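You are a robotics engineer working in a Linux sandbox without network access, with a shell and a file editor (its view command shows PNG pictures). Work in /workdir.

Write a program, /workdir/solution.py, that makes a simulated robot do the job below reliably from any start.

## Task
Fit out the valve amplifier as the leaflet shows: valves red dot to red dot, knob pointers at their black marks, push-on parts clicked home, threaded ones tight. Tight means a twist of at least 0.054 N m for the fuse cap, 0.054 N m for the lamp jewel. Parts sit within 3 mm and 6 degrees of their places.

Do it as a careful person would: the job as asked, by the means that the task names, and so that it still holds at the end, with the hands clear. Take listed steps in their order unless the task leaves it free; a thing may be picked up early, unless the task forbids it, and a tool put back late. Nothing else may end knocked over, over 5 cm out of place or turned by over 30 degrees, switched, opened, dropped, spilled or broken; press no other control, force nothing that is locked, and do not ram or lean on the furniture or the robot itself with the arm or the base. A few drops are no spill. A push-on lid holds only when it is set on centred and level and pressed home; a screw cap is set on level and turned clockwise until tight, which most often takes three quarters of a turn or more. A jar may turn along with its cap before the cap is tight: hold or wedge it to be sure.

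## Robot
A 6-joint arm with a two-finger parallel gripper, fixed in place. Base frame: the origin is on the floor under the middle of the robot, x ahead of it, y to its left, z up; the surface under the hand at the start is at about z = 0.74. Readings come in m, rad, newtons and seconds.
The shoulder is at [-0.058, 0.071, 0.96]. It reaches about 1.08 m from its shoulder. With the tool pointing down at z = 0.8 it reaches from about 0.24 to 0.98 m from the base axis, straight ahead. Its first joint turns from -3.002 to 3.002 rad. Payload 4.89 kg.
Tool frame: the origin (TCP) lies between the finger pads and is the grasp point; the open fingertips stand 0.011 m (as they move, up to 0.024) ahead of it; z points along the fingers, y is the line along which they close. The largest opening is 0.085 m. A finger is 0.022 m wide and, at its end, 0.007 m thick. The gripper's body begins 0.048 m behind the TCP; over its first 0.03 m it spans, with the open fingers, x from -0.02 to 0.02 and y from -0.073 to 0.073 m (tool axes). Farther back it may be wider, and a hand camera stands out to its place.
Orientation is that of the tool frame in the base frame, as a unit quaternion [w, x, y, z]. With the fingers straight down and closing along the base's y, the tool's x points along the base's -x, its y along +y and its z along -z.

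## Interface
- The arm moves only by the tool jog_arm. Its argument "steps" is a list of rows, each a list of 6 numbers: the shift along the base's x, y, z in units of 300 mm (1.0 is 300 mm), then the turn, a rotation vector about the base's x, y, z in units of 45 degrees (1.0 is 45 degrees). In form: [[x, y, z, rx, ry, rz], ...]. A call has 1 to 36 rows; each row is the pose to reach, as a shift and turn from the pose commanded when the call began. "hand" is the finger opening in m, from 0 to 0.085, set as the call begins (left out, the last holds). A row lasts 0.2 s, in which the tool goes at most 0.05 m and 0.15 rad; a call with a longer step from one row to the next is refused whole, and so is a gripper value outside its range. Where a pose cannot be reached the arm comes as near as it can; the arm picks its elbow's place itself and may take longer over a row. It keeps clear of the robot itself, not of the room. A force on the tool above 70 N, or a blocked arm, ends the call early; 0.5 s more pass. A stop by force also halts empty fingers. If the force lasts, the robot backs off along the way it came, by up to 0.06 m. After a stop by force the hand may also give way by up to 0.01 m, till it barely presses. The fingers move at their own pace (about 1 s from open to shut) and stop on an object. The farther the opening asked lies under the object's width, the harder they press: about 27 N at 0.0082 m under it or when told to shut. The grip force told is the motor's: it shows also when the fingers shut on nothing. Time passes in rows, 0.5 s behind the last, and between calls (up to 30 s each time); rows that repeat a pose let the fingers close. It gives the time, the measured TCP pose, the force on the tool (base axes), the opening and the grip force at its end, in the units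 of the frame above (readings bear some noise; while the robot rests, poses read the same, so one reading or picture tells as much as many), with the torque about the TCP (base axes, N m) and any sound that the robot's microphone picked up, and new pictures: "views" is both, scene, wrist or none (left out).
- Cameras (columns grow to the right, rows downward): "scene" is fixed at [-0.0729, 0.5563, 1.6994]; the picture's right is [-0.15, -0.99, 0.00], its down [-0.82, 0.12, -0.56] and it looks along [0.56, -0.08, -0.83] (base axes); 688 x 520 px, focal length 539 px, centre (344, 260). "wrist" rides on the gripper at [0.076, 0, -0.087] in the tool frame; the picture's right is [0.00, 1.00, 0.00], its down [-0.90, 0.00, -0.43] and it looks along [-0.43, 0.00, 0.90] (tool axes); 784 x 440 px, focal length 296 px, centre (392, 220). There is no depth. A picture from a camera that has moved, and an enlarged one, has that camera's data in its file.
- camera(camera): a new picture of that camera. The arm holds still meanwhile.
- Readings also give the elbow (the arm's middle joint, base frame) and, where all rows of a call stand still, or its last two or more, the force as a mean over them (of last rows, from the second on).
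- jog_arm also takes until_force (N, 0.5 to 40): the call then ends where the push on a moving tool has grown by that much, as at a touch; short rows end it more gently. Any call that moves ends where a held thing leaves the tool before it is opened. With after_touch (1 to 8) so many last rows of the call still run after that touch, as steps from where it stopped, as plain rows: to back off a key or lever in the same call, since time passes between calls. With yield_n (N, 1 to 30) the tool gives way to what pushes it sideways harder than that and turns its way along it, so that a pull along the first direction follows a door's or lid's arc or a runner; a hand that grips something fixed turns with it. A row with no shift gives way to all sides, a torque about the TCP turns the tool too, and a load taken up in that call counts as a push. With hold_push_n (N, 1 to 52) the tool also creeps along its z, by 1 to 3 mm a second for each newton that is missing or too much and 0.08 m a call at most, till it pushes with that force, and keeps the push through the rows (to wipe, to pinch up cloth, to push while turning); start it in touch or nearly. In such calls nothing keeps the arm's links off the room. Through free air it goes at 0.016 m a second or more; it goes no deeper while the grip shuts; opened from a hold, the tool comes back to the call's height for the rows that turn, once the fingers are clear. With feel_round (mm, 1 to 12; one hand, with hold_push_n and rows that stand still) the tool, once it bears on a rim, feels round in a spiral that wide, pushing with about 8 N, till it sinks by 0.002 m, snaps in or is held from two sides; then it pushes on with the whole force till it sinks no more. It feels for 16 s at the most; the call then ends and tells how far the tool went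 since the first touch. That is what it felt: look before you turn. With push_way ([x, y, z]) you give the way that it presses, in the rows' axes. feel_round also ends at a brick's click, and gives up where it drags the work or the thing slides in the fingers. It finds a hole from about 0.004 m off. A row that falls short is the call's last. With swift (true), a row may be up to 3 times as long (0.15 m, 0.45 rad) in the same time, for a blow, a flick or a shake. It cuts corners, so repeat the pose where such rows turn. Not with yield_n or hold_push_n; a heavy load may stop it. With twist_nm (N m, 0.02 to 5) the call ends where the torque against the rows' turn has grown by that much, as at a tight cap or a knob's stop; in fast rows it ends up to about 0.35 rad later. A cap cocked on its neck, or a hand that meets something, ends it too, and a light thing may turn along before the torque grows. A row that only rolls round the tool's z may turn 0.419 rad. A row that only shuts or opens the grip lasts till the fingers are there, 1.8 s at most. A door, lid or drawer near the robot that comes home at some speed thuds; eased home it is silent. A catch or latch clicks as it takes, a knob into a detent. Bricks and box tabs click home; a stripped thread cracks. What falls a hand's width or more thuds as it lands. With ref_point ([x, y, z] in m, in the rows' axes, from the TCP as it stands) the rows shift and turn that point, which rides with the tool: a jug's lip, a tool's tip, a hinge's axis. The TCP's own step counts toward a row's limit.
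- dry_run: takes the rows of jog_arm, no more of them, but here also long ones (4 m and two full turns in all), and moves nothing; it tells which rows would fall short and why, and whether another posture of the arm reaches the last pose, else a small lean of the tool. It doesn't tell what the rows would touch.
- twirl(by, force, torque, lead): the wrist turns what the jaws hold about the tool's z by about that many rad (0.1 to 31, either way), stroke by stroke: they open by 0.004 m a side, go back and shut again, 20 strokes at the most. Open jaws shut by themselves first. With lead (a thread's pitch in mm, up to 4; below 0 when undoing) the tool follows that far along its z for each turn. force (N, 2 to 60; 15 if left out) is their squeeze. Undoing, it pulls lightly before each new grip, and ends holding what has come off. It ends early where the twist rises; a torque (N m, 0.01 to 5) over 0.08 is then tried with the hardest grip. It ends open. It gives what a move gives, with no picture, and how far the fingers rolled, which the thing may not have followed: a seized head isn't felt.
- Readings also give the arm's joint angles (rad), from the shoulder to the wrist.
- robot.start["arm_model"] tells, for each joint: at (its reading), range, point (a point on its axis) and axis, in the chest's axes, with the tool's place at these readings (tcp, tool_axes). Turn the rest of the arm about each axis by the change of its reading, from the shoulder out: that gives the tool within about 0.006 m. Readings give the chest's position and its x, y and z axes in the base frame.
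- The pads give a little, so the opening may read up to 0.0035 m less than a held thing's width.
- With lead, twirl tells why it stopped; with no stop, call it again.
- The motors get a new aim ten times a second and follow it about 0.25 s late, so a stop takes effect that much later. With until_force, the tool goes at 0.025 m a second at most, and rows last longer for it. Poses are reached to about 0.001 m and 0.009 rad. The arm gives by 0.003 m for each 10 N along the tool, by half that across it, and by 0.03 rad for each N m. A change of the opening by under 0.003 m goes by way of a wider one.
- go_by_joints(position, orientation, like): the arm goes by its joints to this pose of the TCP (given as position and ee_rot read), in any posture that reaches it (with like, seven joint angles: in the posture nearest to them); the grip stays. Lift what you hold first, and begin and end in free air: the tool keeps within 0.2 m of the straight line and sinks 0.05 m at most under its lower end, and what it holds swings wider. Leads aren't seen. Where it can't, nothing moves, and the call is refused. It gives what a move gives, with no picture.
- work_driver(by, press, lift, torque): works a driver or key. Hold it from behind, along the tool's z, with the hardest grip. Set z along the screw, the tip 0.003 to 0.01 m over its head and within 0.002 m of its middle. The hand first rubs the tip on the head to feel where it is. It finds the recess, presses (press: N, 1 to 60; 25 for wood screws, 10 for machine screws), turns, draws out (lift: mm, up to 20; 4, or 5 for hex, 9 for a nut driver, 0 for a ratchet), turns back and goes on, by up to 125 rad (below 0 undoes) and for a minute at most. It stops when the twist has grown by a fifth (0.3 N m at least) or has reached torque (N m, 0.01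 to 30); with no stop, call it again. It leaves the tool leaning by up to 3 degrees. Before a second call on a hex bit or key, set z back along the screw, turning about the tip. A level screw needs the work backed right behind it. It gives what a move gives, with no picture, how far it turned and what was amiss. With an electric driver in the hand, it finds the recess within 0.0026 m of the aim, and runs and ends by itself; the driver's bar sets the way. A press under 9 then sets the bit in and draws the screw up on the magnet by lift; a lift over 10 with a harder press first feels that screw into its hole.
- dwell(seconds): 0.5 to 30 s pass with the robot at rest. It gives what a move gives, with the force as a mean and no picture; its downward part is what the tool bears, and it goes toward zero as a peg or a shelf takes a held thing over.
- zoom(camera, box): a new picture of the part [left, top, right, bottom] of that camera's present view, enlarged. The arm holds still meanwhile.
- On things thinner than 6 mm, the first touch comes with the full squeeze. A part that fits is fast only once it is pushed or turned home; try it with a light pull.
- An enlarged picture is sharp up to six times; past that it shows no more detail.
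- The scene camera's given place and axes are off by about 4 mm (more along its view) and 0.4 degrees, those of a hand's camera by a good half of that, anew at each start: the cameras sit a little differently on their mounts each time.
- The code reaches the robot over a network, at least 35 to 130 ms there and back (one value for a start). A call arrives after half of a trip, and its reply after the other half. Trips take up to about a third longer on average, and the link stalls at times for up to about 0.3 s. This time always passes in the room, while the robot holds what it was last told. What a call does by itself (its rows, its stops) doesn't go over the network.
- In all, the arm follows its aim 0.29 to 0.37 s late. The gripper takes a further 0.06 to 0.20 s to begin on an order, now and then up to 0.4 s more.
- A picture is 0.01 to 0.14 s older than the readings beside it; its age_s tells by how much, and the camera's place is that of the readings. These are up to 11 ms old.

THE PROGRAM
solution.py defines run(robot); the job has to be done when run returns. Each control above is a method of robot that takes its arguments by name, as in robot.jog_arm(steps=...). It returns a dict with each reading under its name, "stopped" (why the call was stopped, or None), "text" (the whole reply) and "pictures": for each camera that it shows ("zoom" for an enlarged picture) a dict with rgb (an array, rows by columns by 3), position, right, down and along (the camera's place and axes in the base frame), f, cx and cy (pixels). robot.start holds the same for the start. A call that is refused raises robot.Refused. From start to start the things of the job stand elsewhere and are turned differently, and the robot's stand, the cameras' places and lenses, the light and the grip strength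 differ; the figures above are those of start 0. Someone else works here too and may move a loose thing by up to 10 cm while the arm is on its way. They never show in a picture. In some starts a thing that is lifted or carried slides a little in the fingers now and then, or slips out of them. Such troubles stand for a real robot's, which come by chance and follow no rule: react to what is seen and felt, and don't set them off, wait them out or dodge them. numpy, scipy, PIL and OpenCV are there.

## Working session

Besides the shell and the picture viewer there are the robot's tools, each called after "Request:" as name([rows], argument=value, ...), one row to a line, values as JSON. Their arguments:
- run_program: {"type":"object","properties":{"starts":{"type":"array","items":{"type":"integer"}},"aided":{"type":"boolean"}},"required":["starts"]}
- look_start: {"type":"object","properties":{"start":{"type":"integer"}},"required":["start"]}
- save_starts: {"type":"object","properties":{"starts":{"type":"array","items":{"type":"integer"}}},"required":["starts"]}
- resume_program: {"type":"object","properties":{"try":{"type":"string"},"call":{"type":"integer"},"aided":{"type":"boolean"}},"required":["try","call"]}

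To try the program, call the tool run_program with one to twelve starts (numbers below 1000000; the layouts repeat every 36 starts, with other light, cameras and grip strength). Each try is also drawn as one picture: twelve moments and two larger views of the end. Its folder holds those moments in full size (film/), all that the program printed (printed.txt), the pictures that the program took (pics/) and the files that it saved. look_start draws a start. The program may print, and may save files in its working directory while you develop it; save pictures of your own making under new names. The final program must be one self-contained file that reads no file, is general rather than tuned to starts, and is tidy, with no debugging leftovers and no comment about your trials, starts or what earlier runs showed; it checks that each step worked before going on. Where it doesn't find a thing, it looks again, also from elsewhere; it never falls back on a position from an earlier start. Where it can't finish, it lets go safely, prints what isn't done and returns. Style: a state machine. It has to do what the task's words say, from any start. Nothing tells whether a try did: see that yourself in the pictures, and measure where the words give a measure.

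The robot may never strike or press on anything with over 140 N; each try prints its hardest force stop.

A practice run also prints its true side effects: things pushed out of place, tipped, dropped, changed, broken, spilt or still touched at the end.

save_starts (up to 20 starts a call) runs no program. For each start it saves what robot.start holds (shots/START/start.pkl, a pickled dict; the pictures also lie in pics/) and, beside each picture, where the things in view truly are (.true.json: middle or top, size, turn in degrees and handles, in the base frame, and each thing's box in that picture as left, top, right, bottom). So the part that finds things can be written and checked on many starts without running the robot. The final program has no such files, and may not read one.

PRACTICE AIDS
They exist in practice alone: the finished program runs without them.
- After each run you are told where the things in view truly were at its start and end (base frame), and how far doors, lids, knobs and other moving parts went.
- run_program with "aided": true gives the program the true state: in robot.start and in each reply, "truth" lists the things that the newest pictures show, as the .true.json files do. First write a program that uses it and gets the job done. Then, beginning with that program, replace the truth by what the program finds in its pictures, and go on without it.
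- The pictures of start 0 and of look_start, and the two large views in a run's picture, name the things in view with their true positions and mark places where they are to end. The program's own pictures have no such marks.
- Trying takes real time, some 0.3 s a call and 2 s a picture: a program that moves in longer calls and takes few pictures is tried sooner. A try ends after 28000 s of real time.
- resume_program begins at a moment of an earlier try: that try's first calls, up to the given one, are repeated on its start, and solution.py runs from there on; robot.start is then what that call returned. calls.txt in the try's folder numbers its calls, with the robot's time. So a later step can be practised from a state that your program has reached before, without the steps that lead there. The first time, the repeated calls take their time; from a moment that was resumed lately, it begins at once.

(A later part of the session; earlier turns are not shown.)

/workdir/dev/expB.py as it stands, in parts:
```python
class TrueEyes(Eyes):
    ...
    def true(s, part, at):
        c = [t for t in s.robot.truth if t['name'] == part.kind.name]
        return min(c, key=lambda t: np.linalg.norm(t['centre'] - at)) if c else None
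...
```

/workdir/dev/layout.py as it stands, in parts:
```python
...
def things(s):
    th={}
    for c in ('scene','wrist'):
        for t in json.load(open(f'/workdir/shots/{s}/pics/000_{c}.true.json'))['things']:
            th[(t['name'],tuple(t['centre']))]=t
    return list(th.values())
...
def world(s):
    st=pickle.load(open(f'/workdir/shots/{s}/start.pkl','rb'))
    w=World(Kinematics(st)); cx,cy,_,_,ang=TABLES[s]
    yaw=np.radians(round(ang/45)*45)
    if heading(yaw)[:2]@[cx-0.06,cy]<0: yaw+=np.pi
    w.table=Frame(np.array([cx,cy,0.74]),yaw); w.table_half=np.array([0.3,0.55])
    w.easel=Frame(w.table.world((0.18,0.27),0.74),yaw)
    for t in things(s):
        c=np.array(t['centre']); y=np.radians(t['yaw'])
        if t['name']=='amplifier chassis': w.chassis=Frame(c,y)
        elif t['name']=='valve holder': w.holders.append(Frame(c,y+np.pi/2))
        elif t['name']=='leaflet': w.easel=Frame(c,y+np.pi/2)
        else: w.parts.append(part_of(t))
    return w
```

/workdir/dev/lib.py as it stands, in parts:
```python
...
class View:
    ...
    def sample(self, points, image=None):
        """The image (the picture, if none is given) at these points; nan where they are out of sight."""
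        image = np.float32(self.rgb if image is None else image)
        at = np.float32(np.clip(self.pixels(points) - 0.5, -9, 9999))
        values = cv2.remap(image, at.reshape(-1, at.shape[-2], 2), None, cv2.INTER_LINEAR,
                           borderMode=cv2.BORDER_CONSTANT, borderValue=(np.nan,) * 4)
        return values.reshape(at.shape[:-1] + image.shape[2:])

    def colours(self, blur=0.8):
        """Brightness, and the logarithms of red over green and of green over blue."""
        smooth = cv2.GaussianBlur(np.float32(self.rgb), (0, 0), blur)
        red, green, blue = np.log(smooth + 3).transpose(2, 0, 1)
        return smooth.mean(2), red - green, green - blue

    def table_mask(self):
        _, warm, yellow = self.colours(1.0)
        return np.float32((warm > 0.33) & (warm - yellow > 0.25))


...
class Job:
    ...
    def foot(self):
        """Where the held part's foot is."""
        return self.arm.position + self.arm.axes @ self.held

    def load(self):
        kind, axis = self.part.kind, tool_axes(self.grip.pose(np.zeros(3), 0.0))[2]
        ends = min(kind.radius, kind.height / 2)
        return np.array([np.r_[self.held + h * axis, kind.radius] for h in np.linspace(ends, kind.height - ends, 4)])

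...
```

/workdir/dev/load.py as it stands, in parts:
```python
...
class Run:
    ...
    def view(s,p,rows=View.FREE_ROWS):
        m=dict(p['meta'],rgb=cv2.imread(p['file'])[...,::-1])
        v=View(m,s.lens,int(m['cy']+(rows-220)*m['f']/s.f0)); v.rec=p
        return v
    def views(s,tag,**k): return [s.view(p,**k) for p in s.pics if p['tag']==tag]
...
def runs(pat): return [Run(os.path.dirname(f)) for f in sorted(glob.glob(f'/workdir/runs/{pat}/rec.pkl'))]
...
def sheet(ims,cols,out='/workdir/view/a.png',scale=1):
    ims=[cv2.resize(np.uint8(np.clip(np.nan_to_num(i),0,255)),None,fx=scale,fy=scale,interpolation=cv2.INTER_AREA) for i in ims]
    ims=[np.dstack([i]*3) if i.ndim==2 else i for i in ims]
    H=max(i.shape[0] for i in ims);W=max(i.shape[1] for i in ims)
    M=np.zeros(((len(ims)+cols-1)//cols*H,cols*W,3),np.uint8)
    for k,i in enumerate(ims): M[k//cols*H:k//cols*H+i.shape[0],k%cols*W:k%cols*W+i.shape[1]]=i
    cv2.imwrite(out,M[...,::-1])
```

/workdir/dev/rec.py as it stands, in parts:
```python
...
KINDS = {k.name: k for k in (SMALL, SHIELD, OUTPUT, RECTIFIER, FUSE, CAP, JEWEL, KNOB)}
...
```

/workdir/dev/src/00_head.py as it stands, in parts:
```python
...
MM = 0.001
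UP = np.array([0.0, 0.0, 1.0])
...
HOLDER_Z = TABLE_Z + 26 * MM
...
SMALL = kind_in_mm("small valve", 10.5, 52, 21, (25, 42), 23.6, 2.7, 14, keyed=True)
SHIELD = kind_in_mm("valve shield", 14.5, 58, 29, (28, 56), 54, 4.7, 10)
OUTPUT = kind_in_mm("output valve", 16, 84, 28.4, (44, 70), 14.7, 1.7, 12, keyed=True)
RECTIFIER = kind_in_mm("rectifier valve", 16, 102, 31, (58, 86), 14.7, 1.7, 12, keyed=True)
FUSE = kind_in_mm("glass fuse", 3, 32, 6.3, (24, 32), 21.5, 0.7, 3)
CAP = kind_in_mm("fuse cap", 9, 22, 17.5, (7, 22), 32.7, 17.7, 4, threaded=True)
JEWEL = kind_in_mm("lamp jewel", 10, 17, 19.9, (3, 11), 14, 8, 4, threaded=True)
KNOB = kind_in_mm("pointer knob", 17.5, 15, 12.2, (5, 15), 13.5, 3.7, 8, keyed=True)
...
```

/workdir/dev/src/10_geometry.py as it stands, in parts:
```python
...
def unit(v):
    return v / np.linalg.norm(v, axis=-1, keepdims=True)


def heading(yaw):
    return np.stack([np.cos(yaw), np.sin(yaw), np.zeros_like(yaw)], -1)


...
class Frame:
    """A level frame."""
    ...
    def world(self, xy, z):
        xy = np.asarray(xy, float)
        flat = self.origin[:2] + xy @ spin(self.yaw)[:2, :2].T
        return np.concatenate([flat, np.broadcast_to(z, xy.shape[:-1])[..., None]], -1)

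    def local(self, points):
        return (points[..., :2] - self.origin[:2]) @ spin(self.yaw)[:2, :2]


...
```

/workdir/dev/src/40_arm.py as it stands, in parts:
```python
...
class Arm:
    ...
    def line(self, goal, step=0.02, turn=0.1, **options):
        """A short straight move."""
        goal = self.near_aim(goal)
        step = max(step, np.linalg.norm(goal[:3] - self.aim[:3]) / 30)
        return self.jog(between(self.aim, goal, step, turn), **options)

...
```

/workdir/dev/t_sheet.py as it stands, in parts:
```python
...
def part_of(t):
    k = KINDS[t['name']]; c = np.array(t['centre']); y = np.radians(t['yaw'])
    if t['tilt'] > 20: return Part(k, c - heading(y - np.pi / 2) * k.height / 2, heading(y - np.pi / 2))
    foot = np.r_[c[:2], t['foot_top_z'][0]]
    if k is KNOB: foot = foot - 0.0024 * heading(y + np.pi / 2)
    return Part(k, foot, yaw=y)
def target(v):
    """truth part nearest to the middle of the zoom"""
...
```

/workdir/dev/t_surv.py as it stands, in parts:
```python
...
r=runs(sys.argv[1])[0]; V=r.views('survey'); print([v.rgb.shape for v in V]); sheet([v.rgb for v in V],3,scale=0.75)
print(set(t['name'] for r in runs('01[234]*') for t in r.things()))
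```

View /workdir/view/a.png

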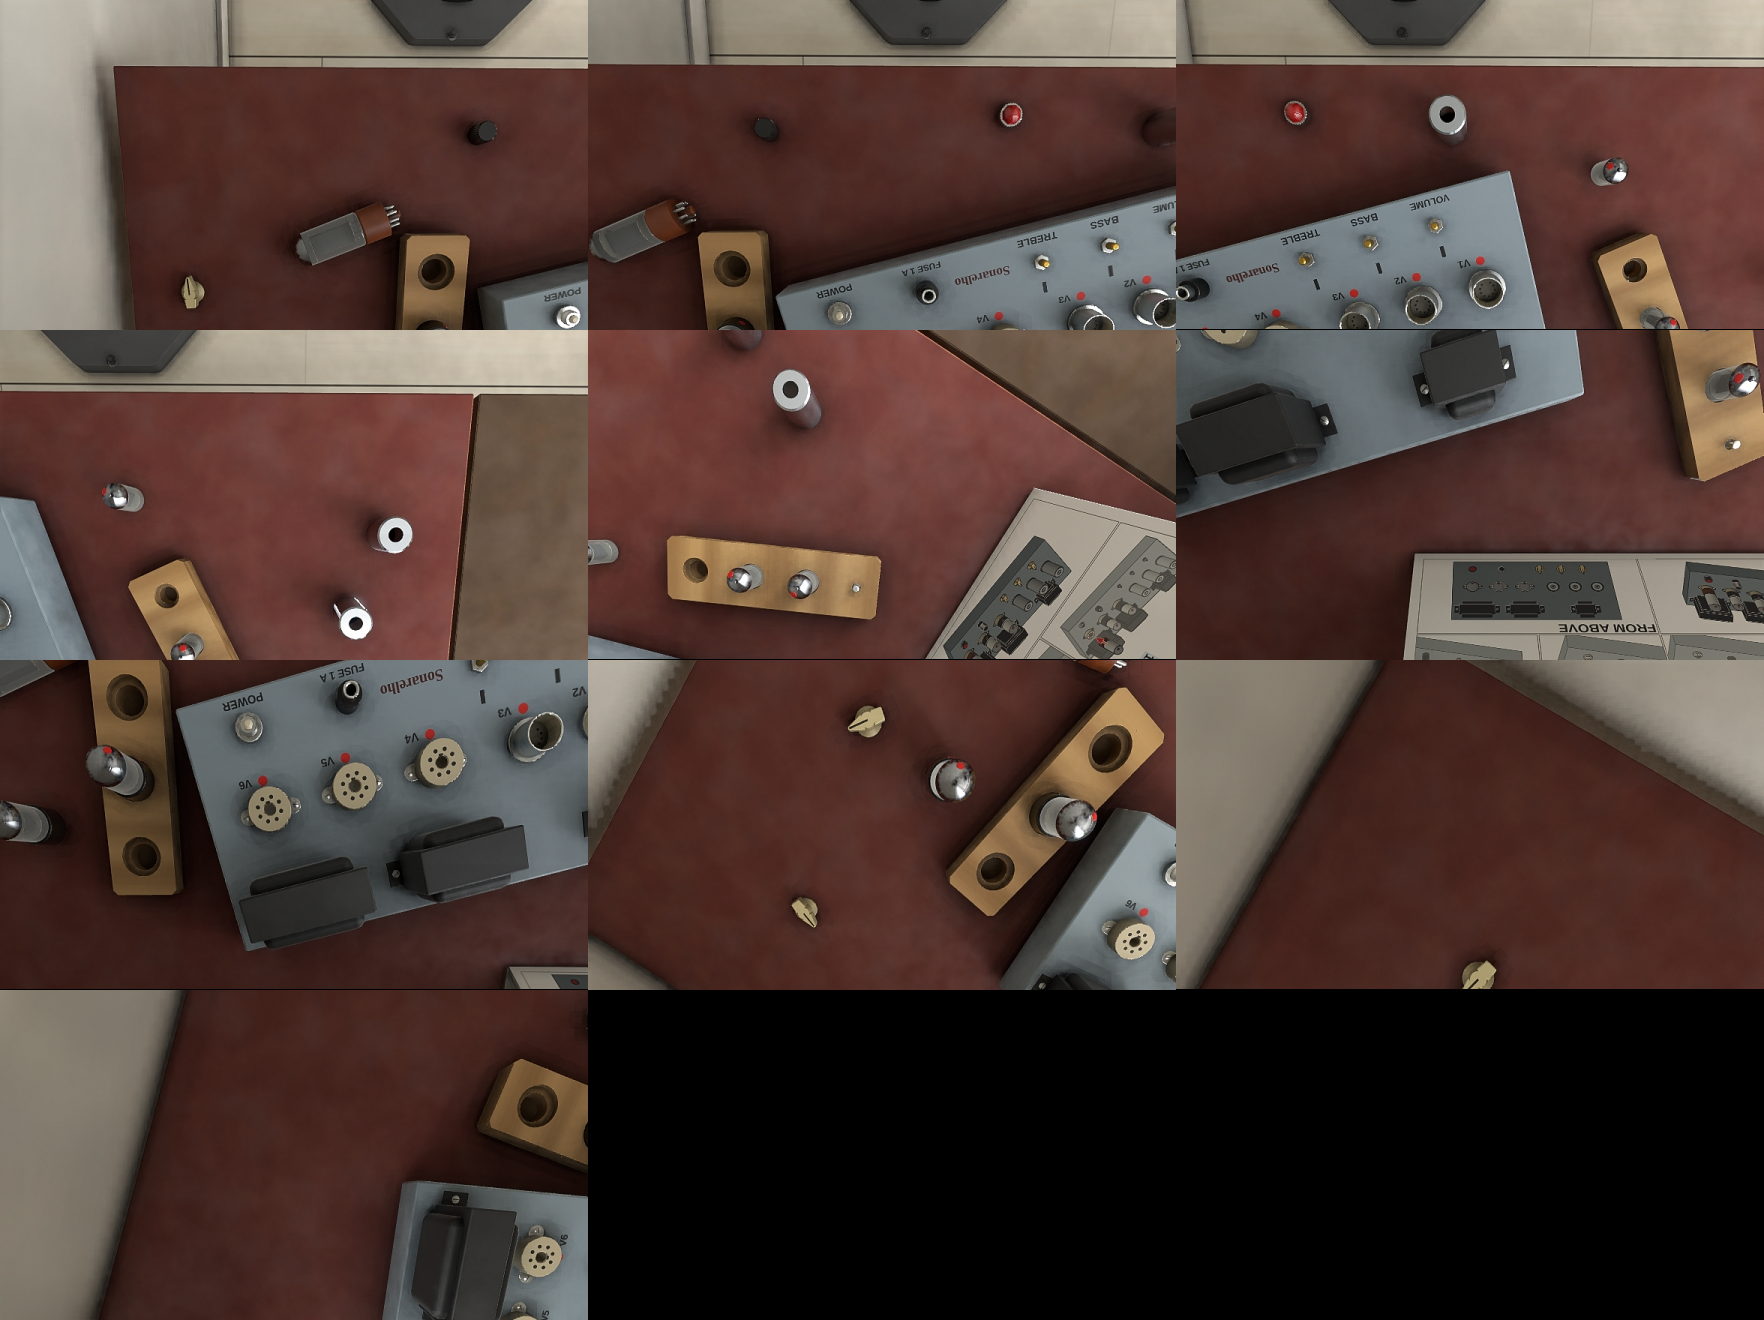

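```bash
cd /workdir && for f in runs/014_start*/log.txt; do awk -v F=$f '/^STATE press/{n=$3" "$4; s=""} /^  press/{s=s " | " $0} /heard: snap/{h=1} /^STATE enter/{h=0} /^FITTED/{ if(h==0 && n ~ /shield|small/) print substr(F,15,3), n, substr(s,1,260), $0}' $f; done
cd dev; cat > t_col.py <<'EOF'
from t_sheet import *
import pickle
rows=[]
for r in runs('01[234]*'):
  for v in r.views('survey'):
    light,a,b=v.colours(0.7); F=np.dstack([light,a,b]); m=v.table_mask()>0
    if m.sum()<5000: continue
    ref=np.median(F[m],0)
    def add(n,pts):
        s=v.sample(np.array(pts).reshape(1,-1,3),F)[0]; s=s[np.isfinite(s).all(1)]
        for x in s: rows.append((n,r.path[-3:],*x,*ref))
    idx=np.argwhere(cv2.erode(np.uint8(m),np.ones((9,9)))>0)[::3001]
    for y,x in idx: rows.append(('cloth',r.path[-3:],*F[y,x],*ref))
    ring=heading(np.arange(12)*np.pi/6)
    for t in v.rec['truth']:
        if t['name']=='valve holder':
            f=Frame(np.array(t['centre']),np.radians(t['yaw']+90)); add('wood',f.world([(x,y) for x in np.linspace(-.08,.08,6) for y in(-.023,.023)],HOLDER_Z))
        if t['name'] not in KINDS: continue
        p=part_of(t); k=p.kind; to=v.position-p.middle; side=unit(to-p.axis*(to@p.axis)); ob=np.linalg.norm(np.cross(unit(to),p.axis))
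        if k is SHIELD: add('shieldtop',p.foot+UP*.058+ring*.010); add('hole',p.foot+UP*.058+ring[::3]*.003)
        if k is CAP: add('cap',p.foot+UP*.022+ring*.004)
        if k is JEWEL: add('jewel',p.foot+UP*.015+ring*.003)
        if k is KNOB: add('knob',p.foot+UP*.015+ring*.004)
        if k is FUSE: add('fuse',p.foot+UP*.032+ring[::3]*.0005)
        if k in(SMALL,OUTPUT,RECTIFIER):
            if p.upright: add('dome',p.foot+UP*(k.height-.003)+ring*.005)
            if ob>0.35:
                add('glass',[p.foot+p.axis*k.height*h+side*k.width/2 for h in(.45,.5,.55)])
                if k is not SMALL and p.upright and p.foot[2]<.742: add('base'+k.name[0],[p.foot+p.axis*h+side*.016 for h in(.016,.02)])
        if k is RECTIFIER and not p.upright:
            s=v.sample(np.array([[p.middle+sg*p.axis*.032+UP*.016 for sg in(-1,1)]]),F)[0]
            if np.isfinite(s).all(): rows.append(('basel',r.path[-3:],*s[np.argmax(s[:,1])],*ref))
N=np.array([x[0] for x in rows]); X=np.array([x[2:] for x in rows],float)
np.set_printoptions(precision=2,suppress=True,linewidth=200)
for n in dict.fromkeys(N):
    x=X[N==n]; q=[2,10,50,90,98]
    print(f'{n:10s}{len(x):5d} L/ref',np.percentile(x[:,0]/x[:,3],q),'a',np.percentile(x[:,1],q),'b',np.percentile(x[:,2],q))
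print('ref',np.percentile(X[:,3:],[0,10,50,90,100],axis=0).T)
im=np.full((900,900,3),255,np.uint8); cols=dict(cloth=(150,0,0),wood=(255,150,0),shieldtop=(0,200,255),hole=(0,0,0),cap=(80,80,80),jewel=(255,0,200),knob=(0,180,0),dome=(0,0,255),glass=(150,150,255),baser=(255,0,0),basel=(255,0,0),baseo=(0,100,100),fuse=(0,255,255))
for n,x in zip(N,X): cv2.circle(im,(int(150+x[1]*380),int(750-x[2]*700)),1,cols[n],-1)
for k in range(0,20,2): cv2.putText(im,str(k/10),(int(150+k*38),895),0,.4,(0,0,0)); cv2.putText(im,str(k/10),(2,int(750-k*70)),0,.4,(0,0,0))
sheet([im],1)
EOF
python3 t_col.py
```

```text
109 valve shield  |   press [-0.7554, 0.2422, 20.0978] [0.2, 0.0, 0.22] False |   press [-0.7554, 0.3422, 20.0978] [0.23, -0.26, 0.12] False |   press [-0.8554, 0.3422, 20.0978] [0.12, -0.02, 0.41] False |   press [-0.7851, 0.3142, 20.1] [0.1, -0.43, 0.47] False |   press [-0. FITTED valve shield [-0.1, -1.5, 1.0] 69 0
109 valve shield  |   press [-0.4076, 0.29, 19.8064] [0.1, -0.12, 0.43] False |   press [-0.4146, 0.1877, 19.807] [-0.08, -0.3, 0.26] False |   press [-0.4076, 0.39, 19.8064] [0.13, -0.08, 0.47] False |   press [-0.4076, 0.39, 19.8064] [0.11, -0.14, 0.5] False |   press [-0.41 FITTED valve shield [-0.2, -1.7, 1.0] 131 0
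121 valve shield  |   press [-1.0708, -1.2483, 19.8005] [-0.07, 0.26, 0.4] False |   press [-0.4708, -0.4483, 19.8005] [0.0, 0.09, 0.36] False |   press [-0.3805, -0.4023, 19.7022] [0.11, 0.21, 0.39] False |   press [-0.4805, -0.2023, 19.7022] [0.01, 0.01, 0.47] False |   pres FITTED valve shield [0.2, -0.1, 1.0] 5 0
121 valve shield  |   press [-1.0816, -1.2477, 19.9996] [-0.08, -0.08, 0.27] False |   press [-1.4816, -1.2477, 19.8996] [0.19, 0.08, 0.53] False |   press [-1.2816, -0.8477, 19.8996] [0.37, -0.08, 0.17] False |   press [-1.1946, -0.1308, 19.7997] [0.27, -0.14, 0.63] False |   FITTED valve shield [1.0, 0.4, 1.0] 118 0
123 small valve  |   press [0.2298, 0.4672, 12.0016] [-0.92, -1.19, -0.44] False |   press [-0.1702, -0.132, -0.9984] [-0.32, -1.49, 8.81] False FITTED small valve [0.1, -0.3, 1.0] -11 0
123 valve shield  |   press [-0.0266, 0.6982, 17.6015] [0.25, -0.1, -0.05] False |   press [0.1228, 0.7259, 17.501] [-0.06, -0.02, 0.4] False |   press [0.1228, 0.8259, 17.501] [-0.09, -0.08, 0.29] False |   press [1.1228, -0.1741, 17.501] [-0.08, -0.01, 0.29] False |   press  FITTED valve shield [-0.7, -0.1, 1.0] 129 0
125 valve shield  |   press [1.1924, -0.4029, 17.3065] [-0.19, 0.38, 0.24] False |   press [1.2924, -0.5029, 17.2065] [-0.01, 0.15, 0.1] False |   press [1.3924, -0.6029, 17.2065] [-0.04, -0.01, 0.62] False |   press [1.3924, -0.8029, 17.1065] [0.36, 0.14, 0.25] False |   pres FITTED valve shield [2.4, -1.8, 19.0] 32 3
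cloth     11707 L/ref [0.55 0.77 1.01 1.21 1.37] a [0.43 0.48 0.55 0.63 0.66] b [0.05 0.08 0.13 0.19 0.22]
glass       578 L/ref [0.61 1.03 1.53 2.13 2.51] a [-0.09 -0.04 -0.    0.03  0.05] b [0.   0.02 0.06 0.09 0.12]
basel        23 L/ref [1.06 1.09 1.35 1.54 1.63] a [0.35 0.42 0.49 0.53 0.54] b [0.15 0.23 0.29 0.35 0.38]
knob       1509 L/ref [1.32 2.28 2.91 3.32 3.45] a [0.01 0.05 0.08 0.1  0.12] b [0.24 0.26 0.3  0.33 0.42]
cap         514 L/ref [0.6  0.65 0.8  1.03 1.28] a [-0.07 -0.03  0.02  0.05  0.07] b [0.01 0.03 0.06 0.09 0.11]
jewel       437 L/ref [1.07 1.2  1.51 2.37 3.01] a [0.36 0.51 0.88 1.19 1.37] b [-0.03  0.    0.06  0.1   0.12]
wood        566 L/ref [1.06 1.32 1.85 2.29 2.88] a [0.   0.16 0.24 0.29 0.31] b [0.03 0.34 0.42 0.47 0.5 ]
dome       2260 L/ref [0.88 1.16 1.9  3.44 4.48] a [-0.08 -0.03  0.    0.05  0.59] b [-0.03 -0.01  0.03  0.07  0.1 ]
shieldtop  1106 L/ref [1.7  1.88 2.65 3.48 3.95] a [-0.1  -0.05 -0.03  0.    0.01] b [-0.04 -0.02  0.    0.03  0.04]
hole        373 L/ref [0.   0.01 0.42 0.7  0.89] a [-0.25 -0.09  0.11  0.37  0.55] b [-0.26 -0.1   0.04  0.19  0.29]
fuse        132 L/ref [1.74 1.97 3.24 4.56 6.26] a [-0.07 -0.03 -0.    0.02  0.03] b [-0.    0.    0.03  0.08  0.09]
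baseo        41 L/ref [0.21 0.23 0.31 0.51 1.35] a [0.23 0.3  0.46 0.64 0.72] b [0.07 0.09 0.16 0.59 0.82]
ref [[ 33.05  42.67  58.6   86.52 103.05]
 [  0.45   0.5    0.55   0.59   0.64]
 [  0.06   0.09   0.13   0.17   0.21]]
```

View /workdir/view/a.png

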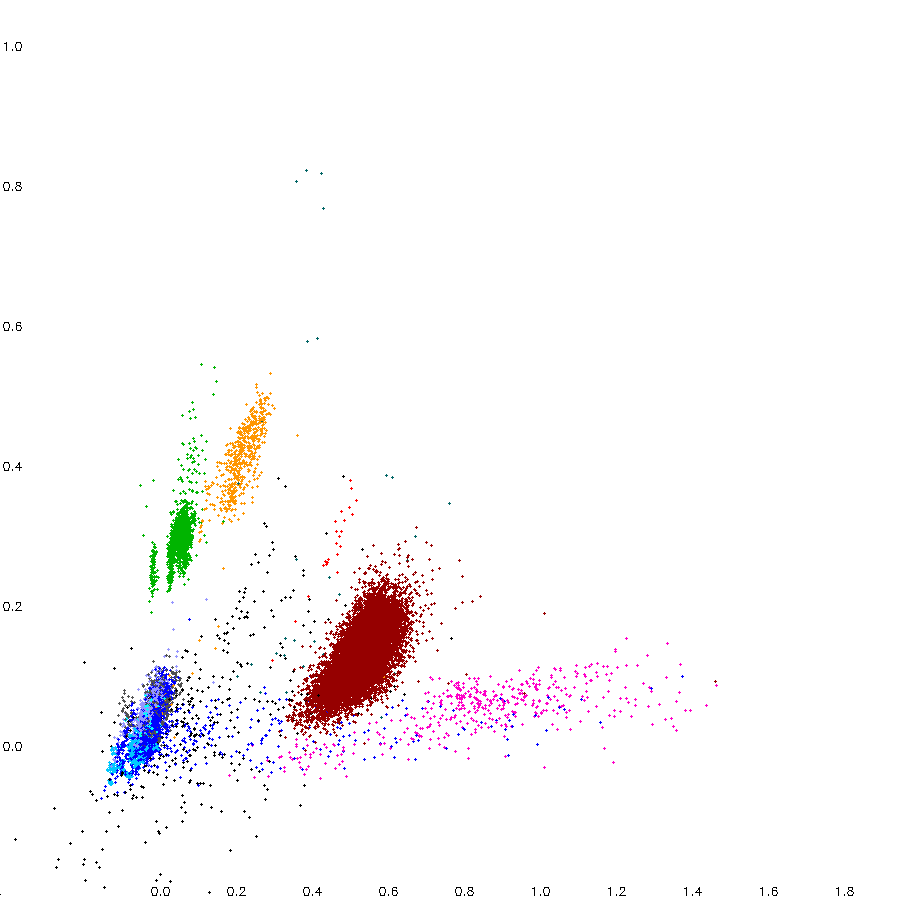

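```bash
cd /workdir/dev; cat > t_prof.py <<'EOF'
from t_sheet import *
ims=[]
def grid(im,z0,step):
    im=np.ascontiguousarray(np.uint8(np.nan_to_num(im)))
    for z in range(0,110,10):
        y=int((z0-z)/step); cv2.line(im,(0,y),(25,y),(0,255,0)); cv2.putText(im,str(z),(26,y+4),0,.4,(0,255,0))
    for x in range(-15,20,5): c=int((x+22)/step); cv2.line(im,(c,0),(c,14),(0,255,0))
    return im
step=0.14
for pat,kind in(('014_start109',RECTIFIER),('014_start125',RECTIFIER),('014_start115',SMALL)):
  for r in runs(pat):
    for v in r.views('lying')[:1]:
        p=target(v); k=p.kind; side=np.cross(UP,p.axis)
        z,x=np.meshgrid(np.arange(108,-6,-step),np.arange(-22,22,step),indexing='ij')
        ims.append(grid(v.sample(p.foot+z[...,None]*MM*p.axis+x[...,None]*MM*side),108,step)); print(k.name,v.position-p.middle)
# front surface unwrap of upright ones from the most oblique views
for kind in(OUTPUT,RECTIFIER,SMALL):
    c=[]
    for r in runs('014*'):
        for p in r.pics:
            if p['tag'] in('carried','fitted2','oblique','gripped'):
                for t in p['truth']:
                    if t['name']==kind.name and t['tilt']<3:
                        q=part_of(t); d=np.array(p['meta']['position'])-q.middle
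                        al=unit(np.array(p['meta']['along']))
                        if np.linalg.norm(d)<0.2 and np.linalg.norm(q.middle-p['tool']['position'])<0.05 and p['tag']=='carried': c.append((abs(unit(d)[2]),len(c),r,p,q))
    for _,_,r,p,q in sorted(c)[:2]:
        v=r.view(p,rows=440); to=unit((v.position-q.foot)*[1,1,0]); side=np.cross(UP,to)
        z,x=np.meshgrid(np.arange(108,-6,-step),np.arange(-22,22,step),indexing='ij'); R=kind.width/2/MM
        ims.append(grid(v.sample(q.foot+MM*(z[...,None]*UP+x[...,None]*side+np.sqrt(np.maximum(R*R-x*x,0))[...,None]*to)),108,step))
sheet(ims,5)
EOF
python3 t_prof.py
```

```text
rectifier valve [0.00135364 0.00178373 0.20137648]
rectifier valve [-0.00099944  0.00044427  0.19677752]
small valve [0.00131934 0.00029347 0.20358043]
```

View /workdir/view/a.png

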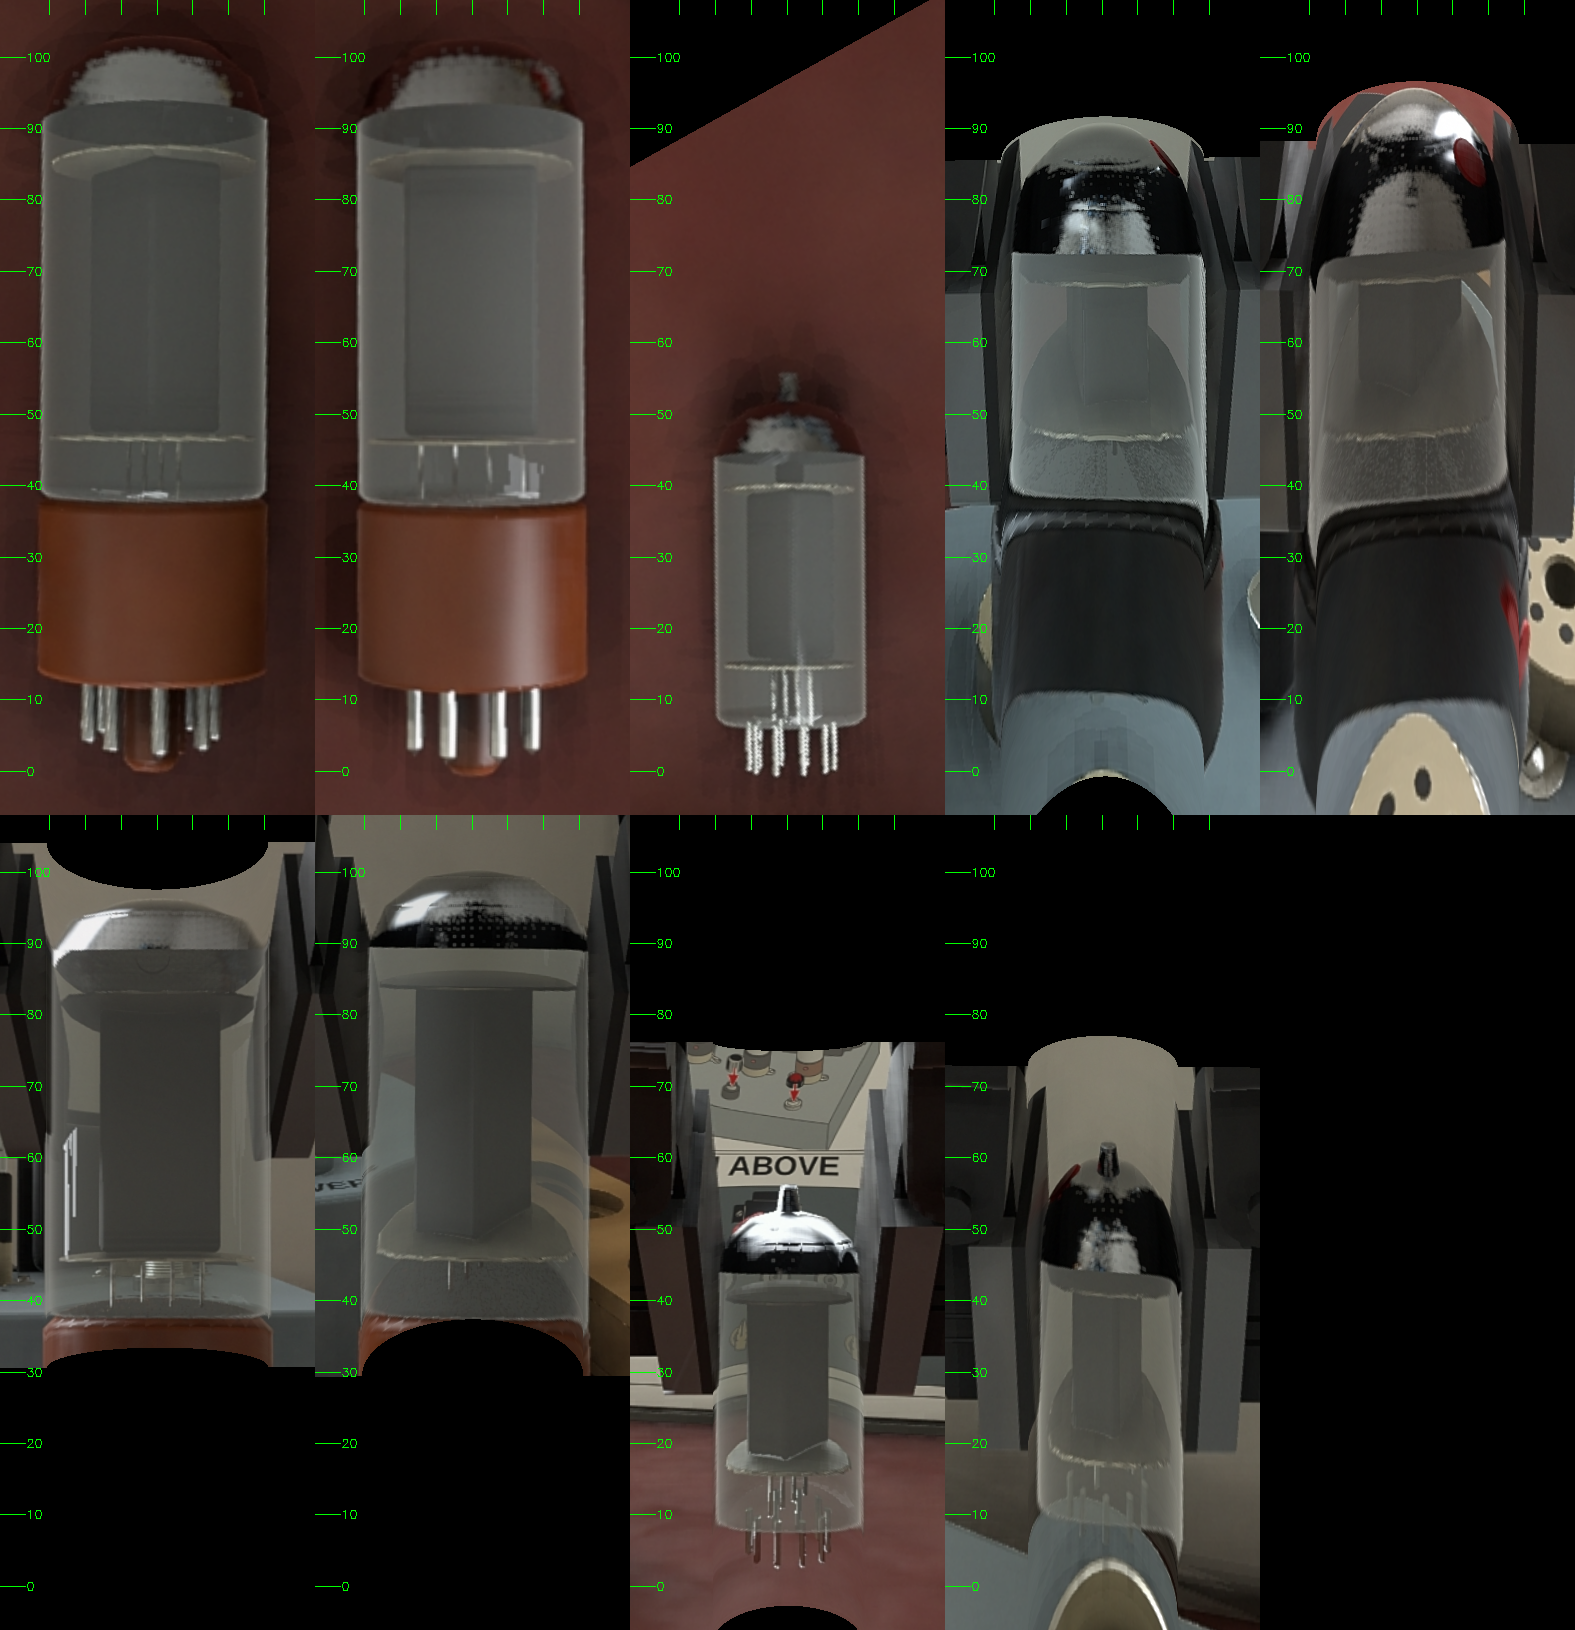

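```bash
cd /workdir/dev
cat > t_mean.py <<'EOF'
from t_sheet import *
import json
ims=[]; step=0.1
g=np.arange(-22,22,step); x,y=np.meshgrid(g,-g)
def grid(im):
    im=np.ascontiguousarray(np.uint8(np.clip(np.nan_to_num(im),0,255)))
    for k in range(-20,21,5):
        c=int((k+22)/step)
        for j in range(-20,21,5): cv2.circle(im,(c,int((j+22)/step)),1,(0,255,0),-1)
    return im
for kind,z,n in((KNOB,15,2),(KNOB,3,1),(SHIELD,58,1),(SMALL,44,1),(OUTPUT,72,1),(RECTIFIER,90,1),(CAP,22,1),(JEWEL,11,1),(FUSE,32,1),(SMALL,50,1),(OUTPUT,80,1)):
    c=[]
    for r in runs('014_start1[01]*'):
        for v in r.views('close'):
            p=target(v)
            if p and p.kind is kind and p.upright: c.append(grid(v.sample(Frame(p.foot,p.yaw).world(np.stack([x,y],-1)*MM,p.foot[2]+z*MM))))
    ims+=c[2:2+n]
sheet(ims,4)
fz=set()
for f in glob.glob('/workdir/shots/*/pics/*.true.json')+glob.glob('/workdir/shots/*/*.true.json'):
    d=json.load(open(f)); d=d if isinstance(d,list) else d.get('things',d)
    for t in d:
        if t['name'] in KINDS: fz.add((t['name'],t['foot_top_z'][0],t['tilt']>20))
print(sorted(fz))
for r in runs('014*')[:6]:
    th=r.things(); 
    for h in th:
        if h['name']=='valve holder':
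            f=Frame(np.array(h['centre']),np.radians(h['yaw']+90)); print([(t['name'][:4],(f.local(np.array(t['centre']))*1000).round().tolist()) for t in th if t['name'] in KINDS and (abs(f.local(np.array(t['centre'])))<[.095,.028]).all()])
EOF
python3 t_mean.py
```

```text
[('fuse cap', 0.74, False), ('glass fuse', 0.744, False), ('lamp jewel', 0.74, False), ('output valve', 0.74, False), ('output valve', 0.746, False), ('pointer knob', 0.74, False), ('rectifier valve', 0.734, True), ('rectifier valve', 0.74, True), ('rectifier valve', 0.746, False), ('small valve', 0.736, True), ('small valve', 0.74, False), ('small valve', 0.753, False), ('valve shield', 0.74, False)]
[('outp', [0.0, 0.0])]
[('glas', [75.0, 0.0])]
[('outp', [0.0, 0.0]), ('rect', [-62.0, 1.0])]
[('glas', [75.0, -0.0])]
[('outp', [0.0, 0.0]), ('rect', [-62.0, -0.0])]
[('glas', [75.0, 0.0])]
[('outp', [0.0, 0.0]), ('outp', [62.0, 0.0])]
[('glas', [75.0, 1.0])]
```

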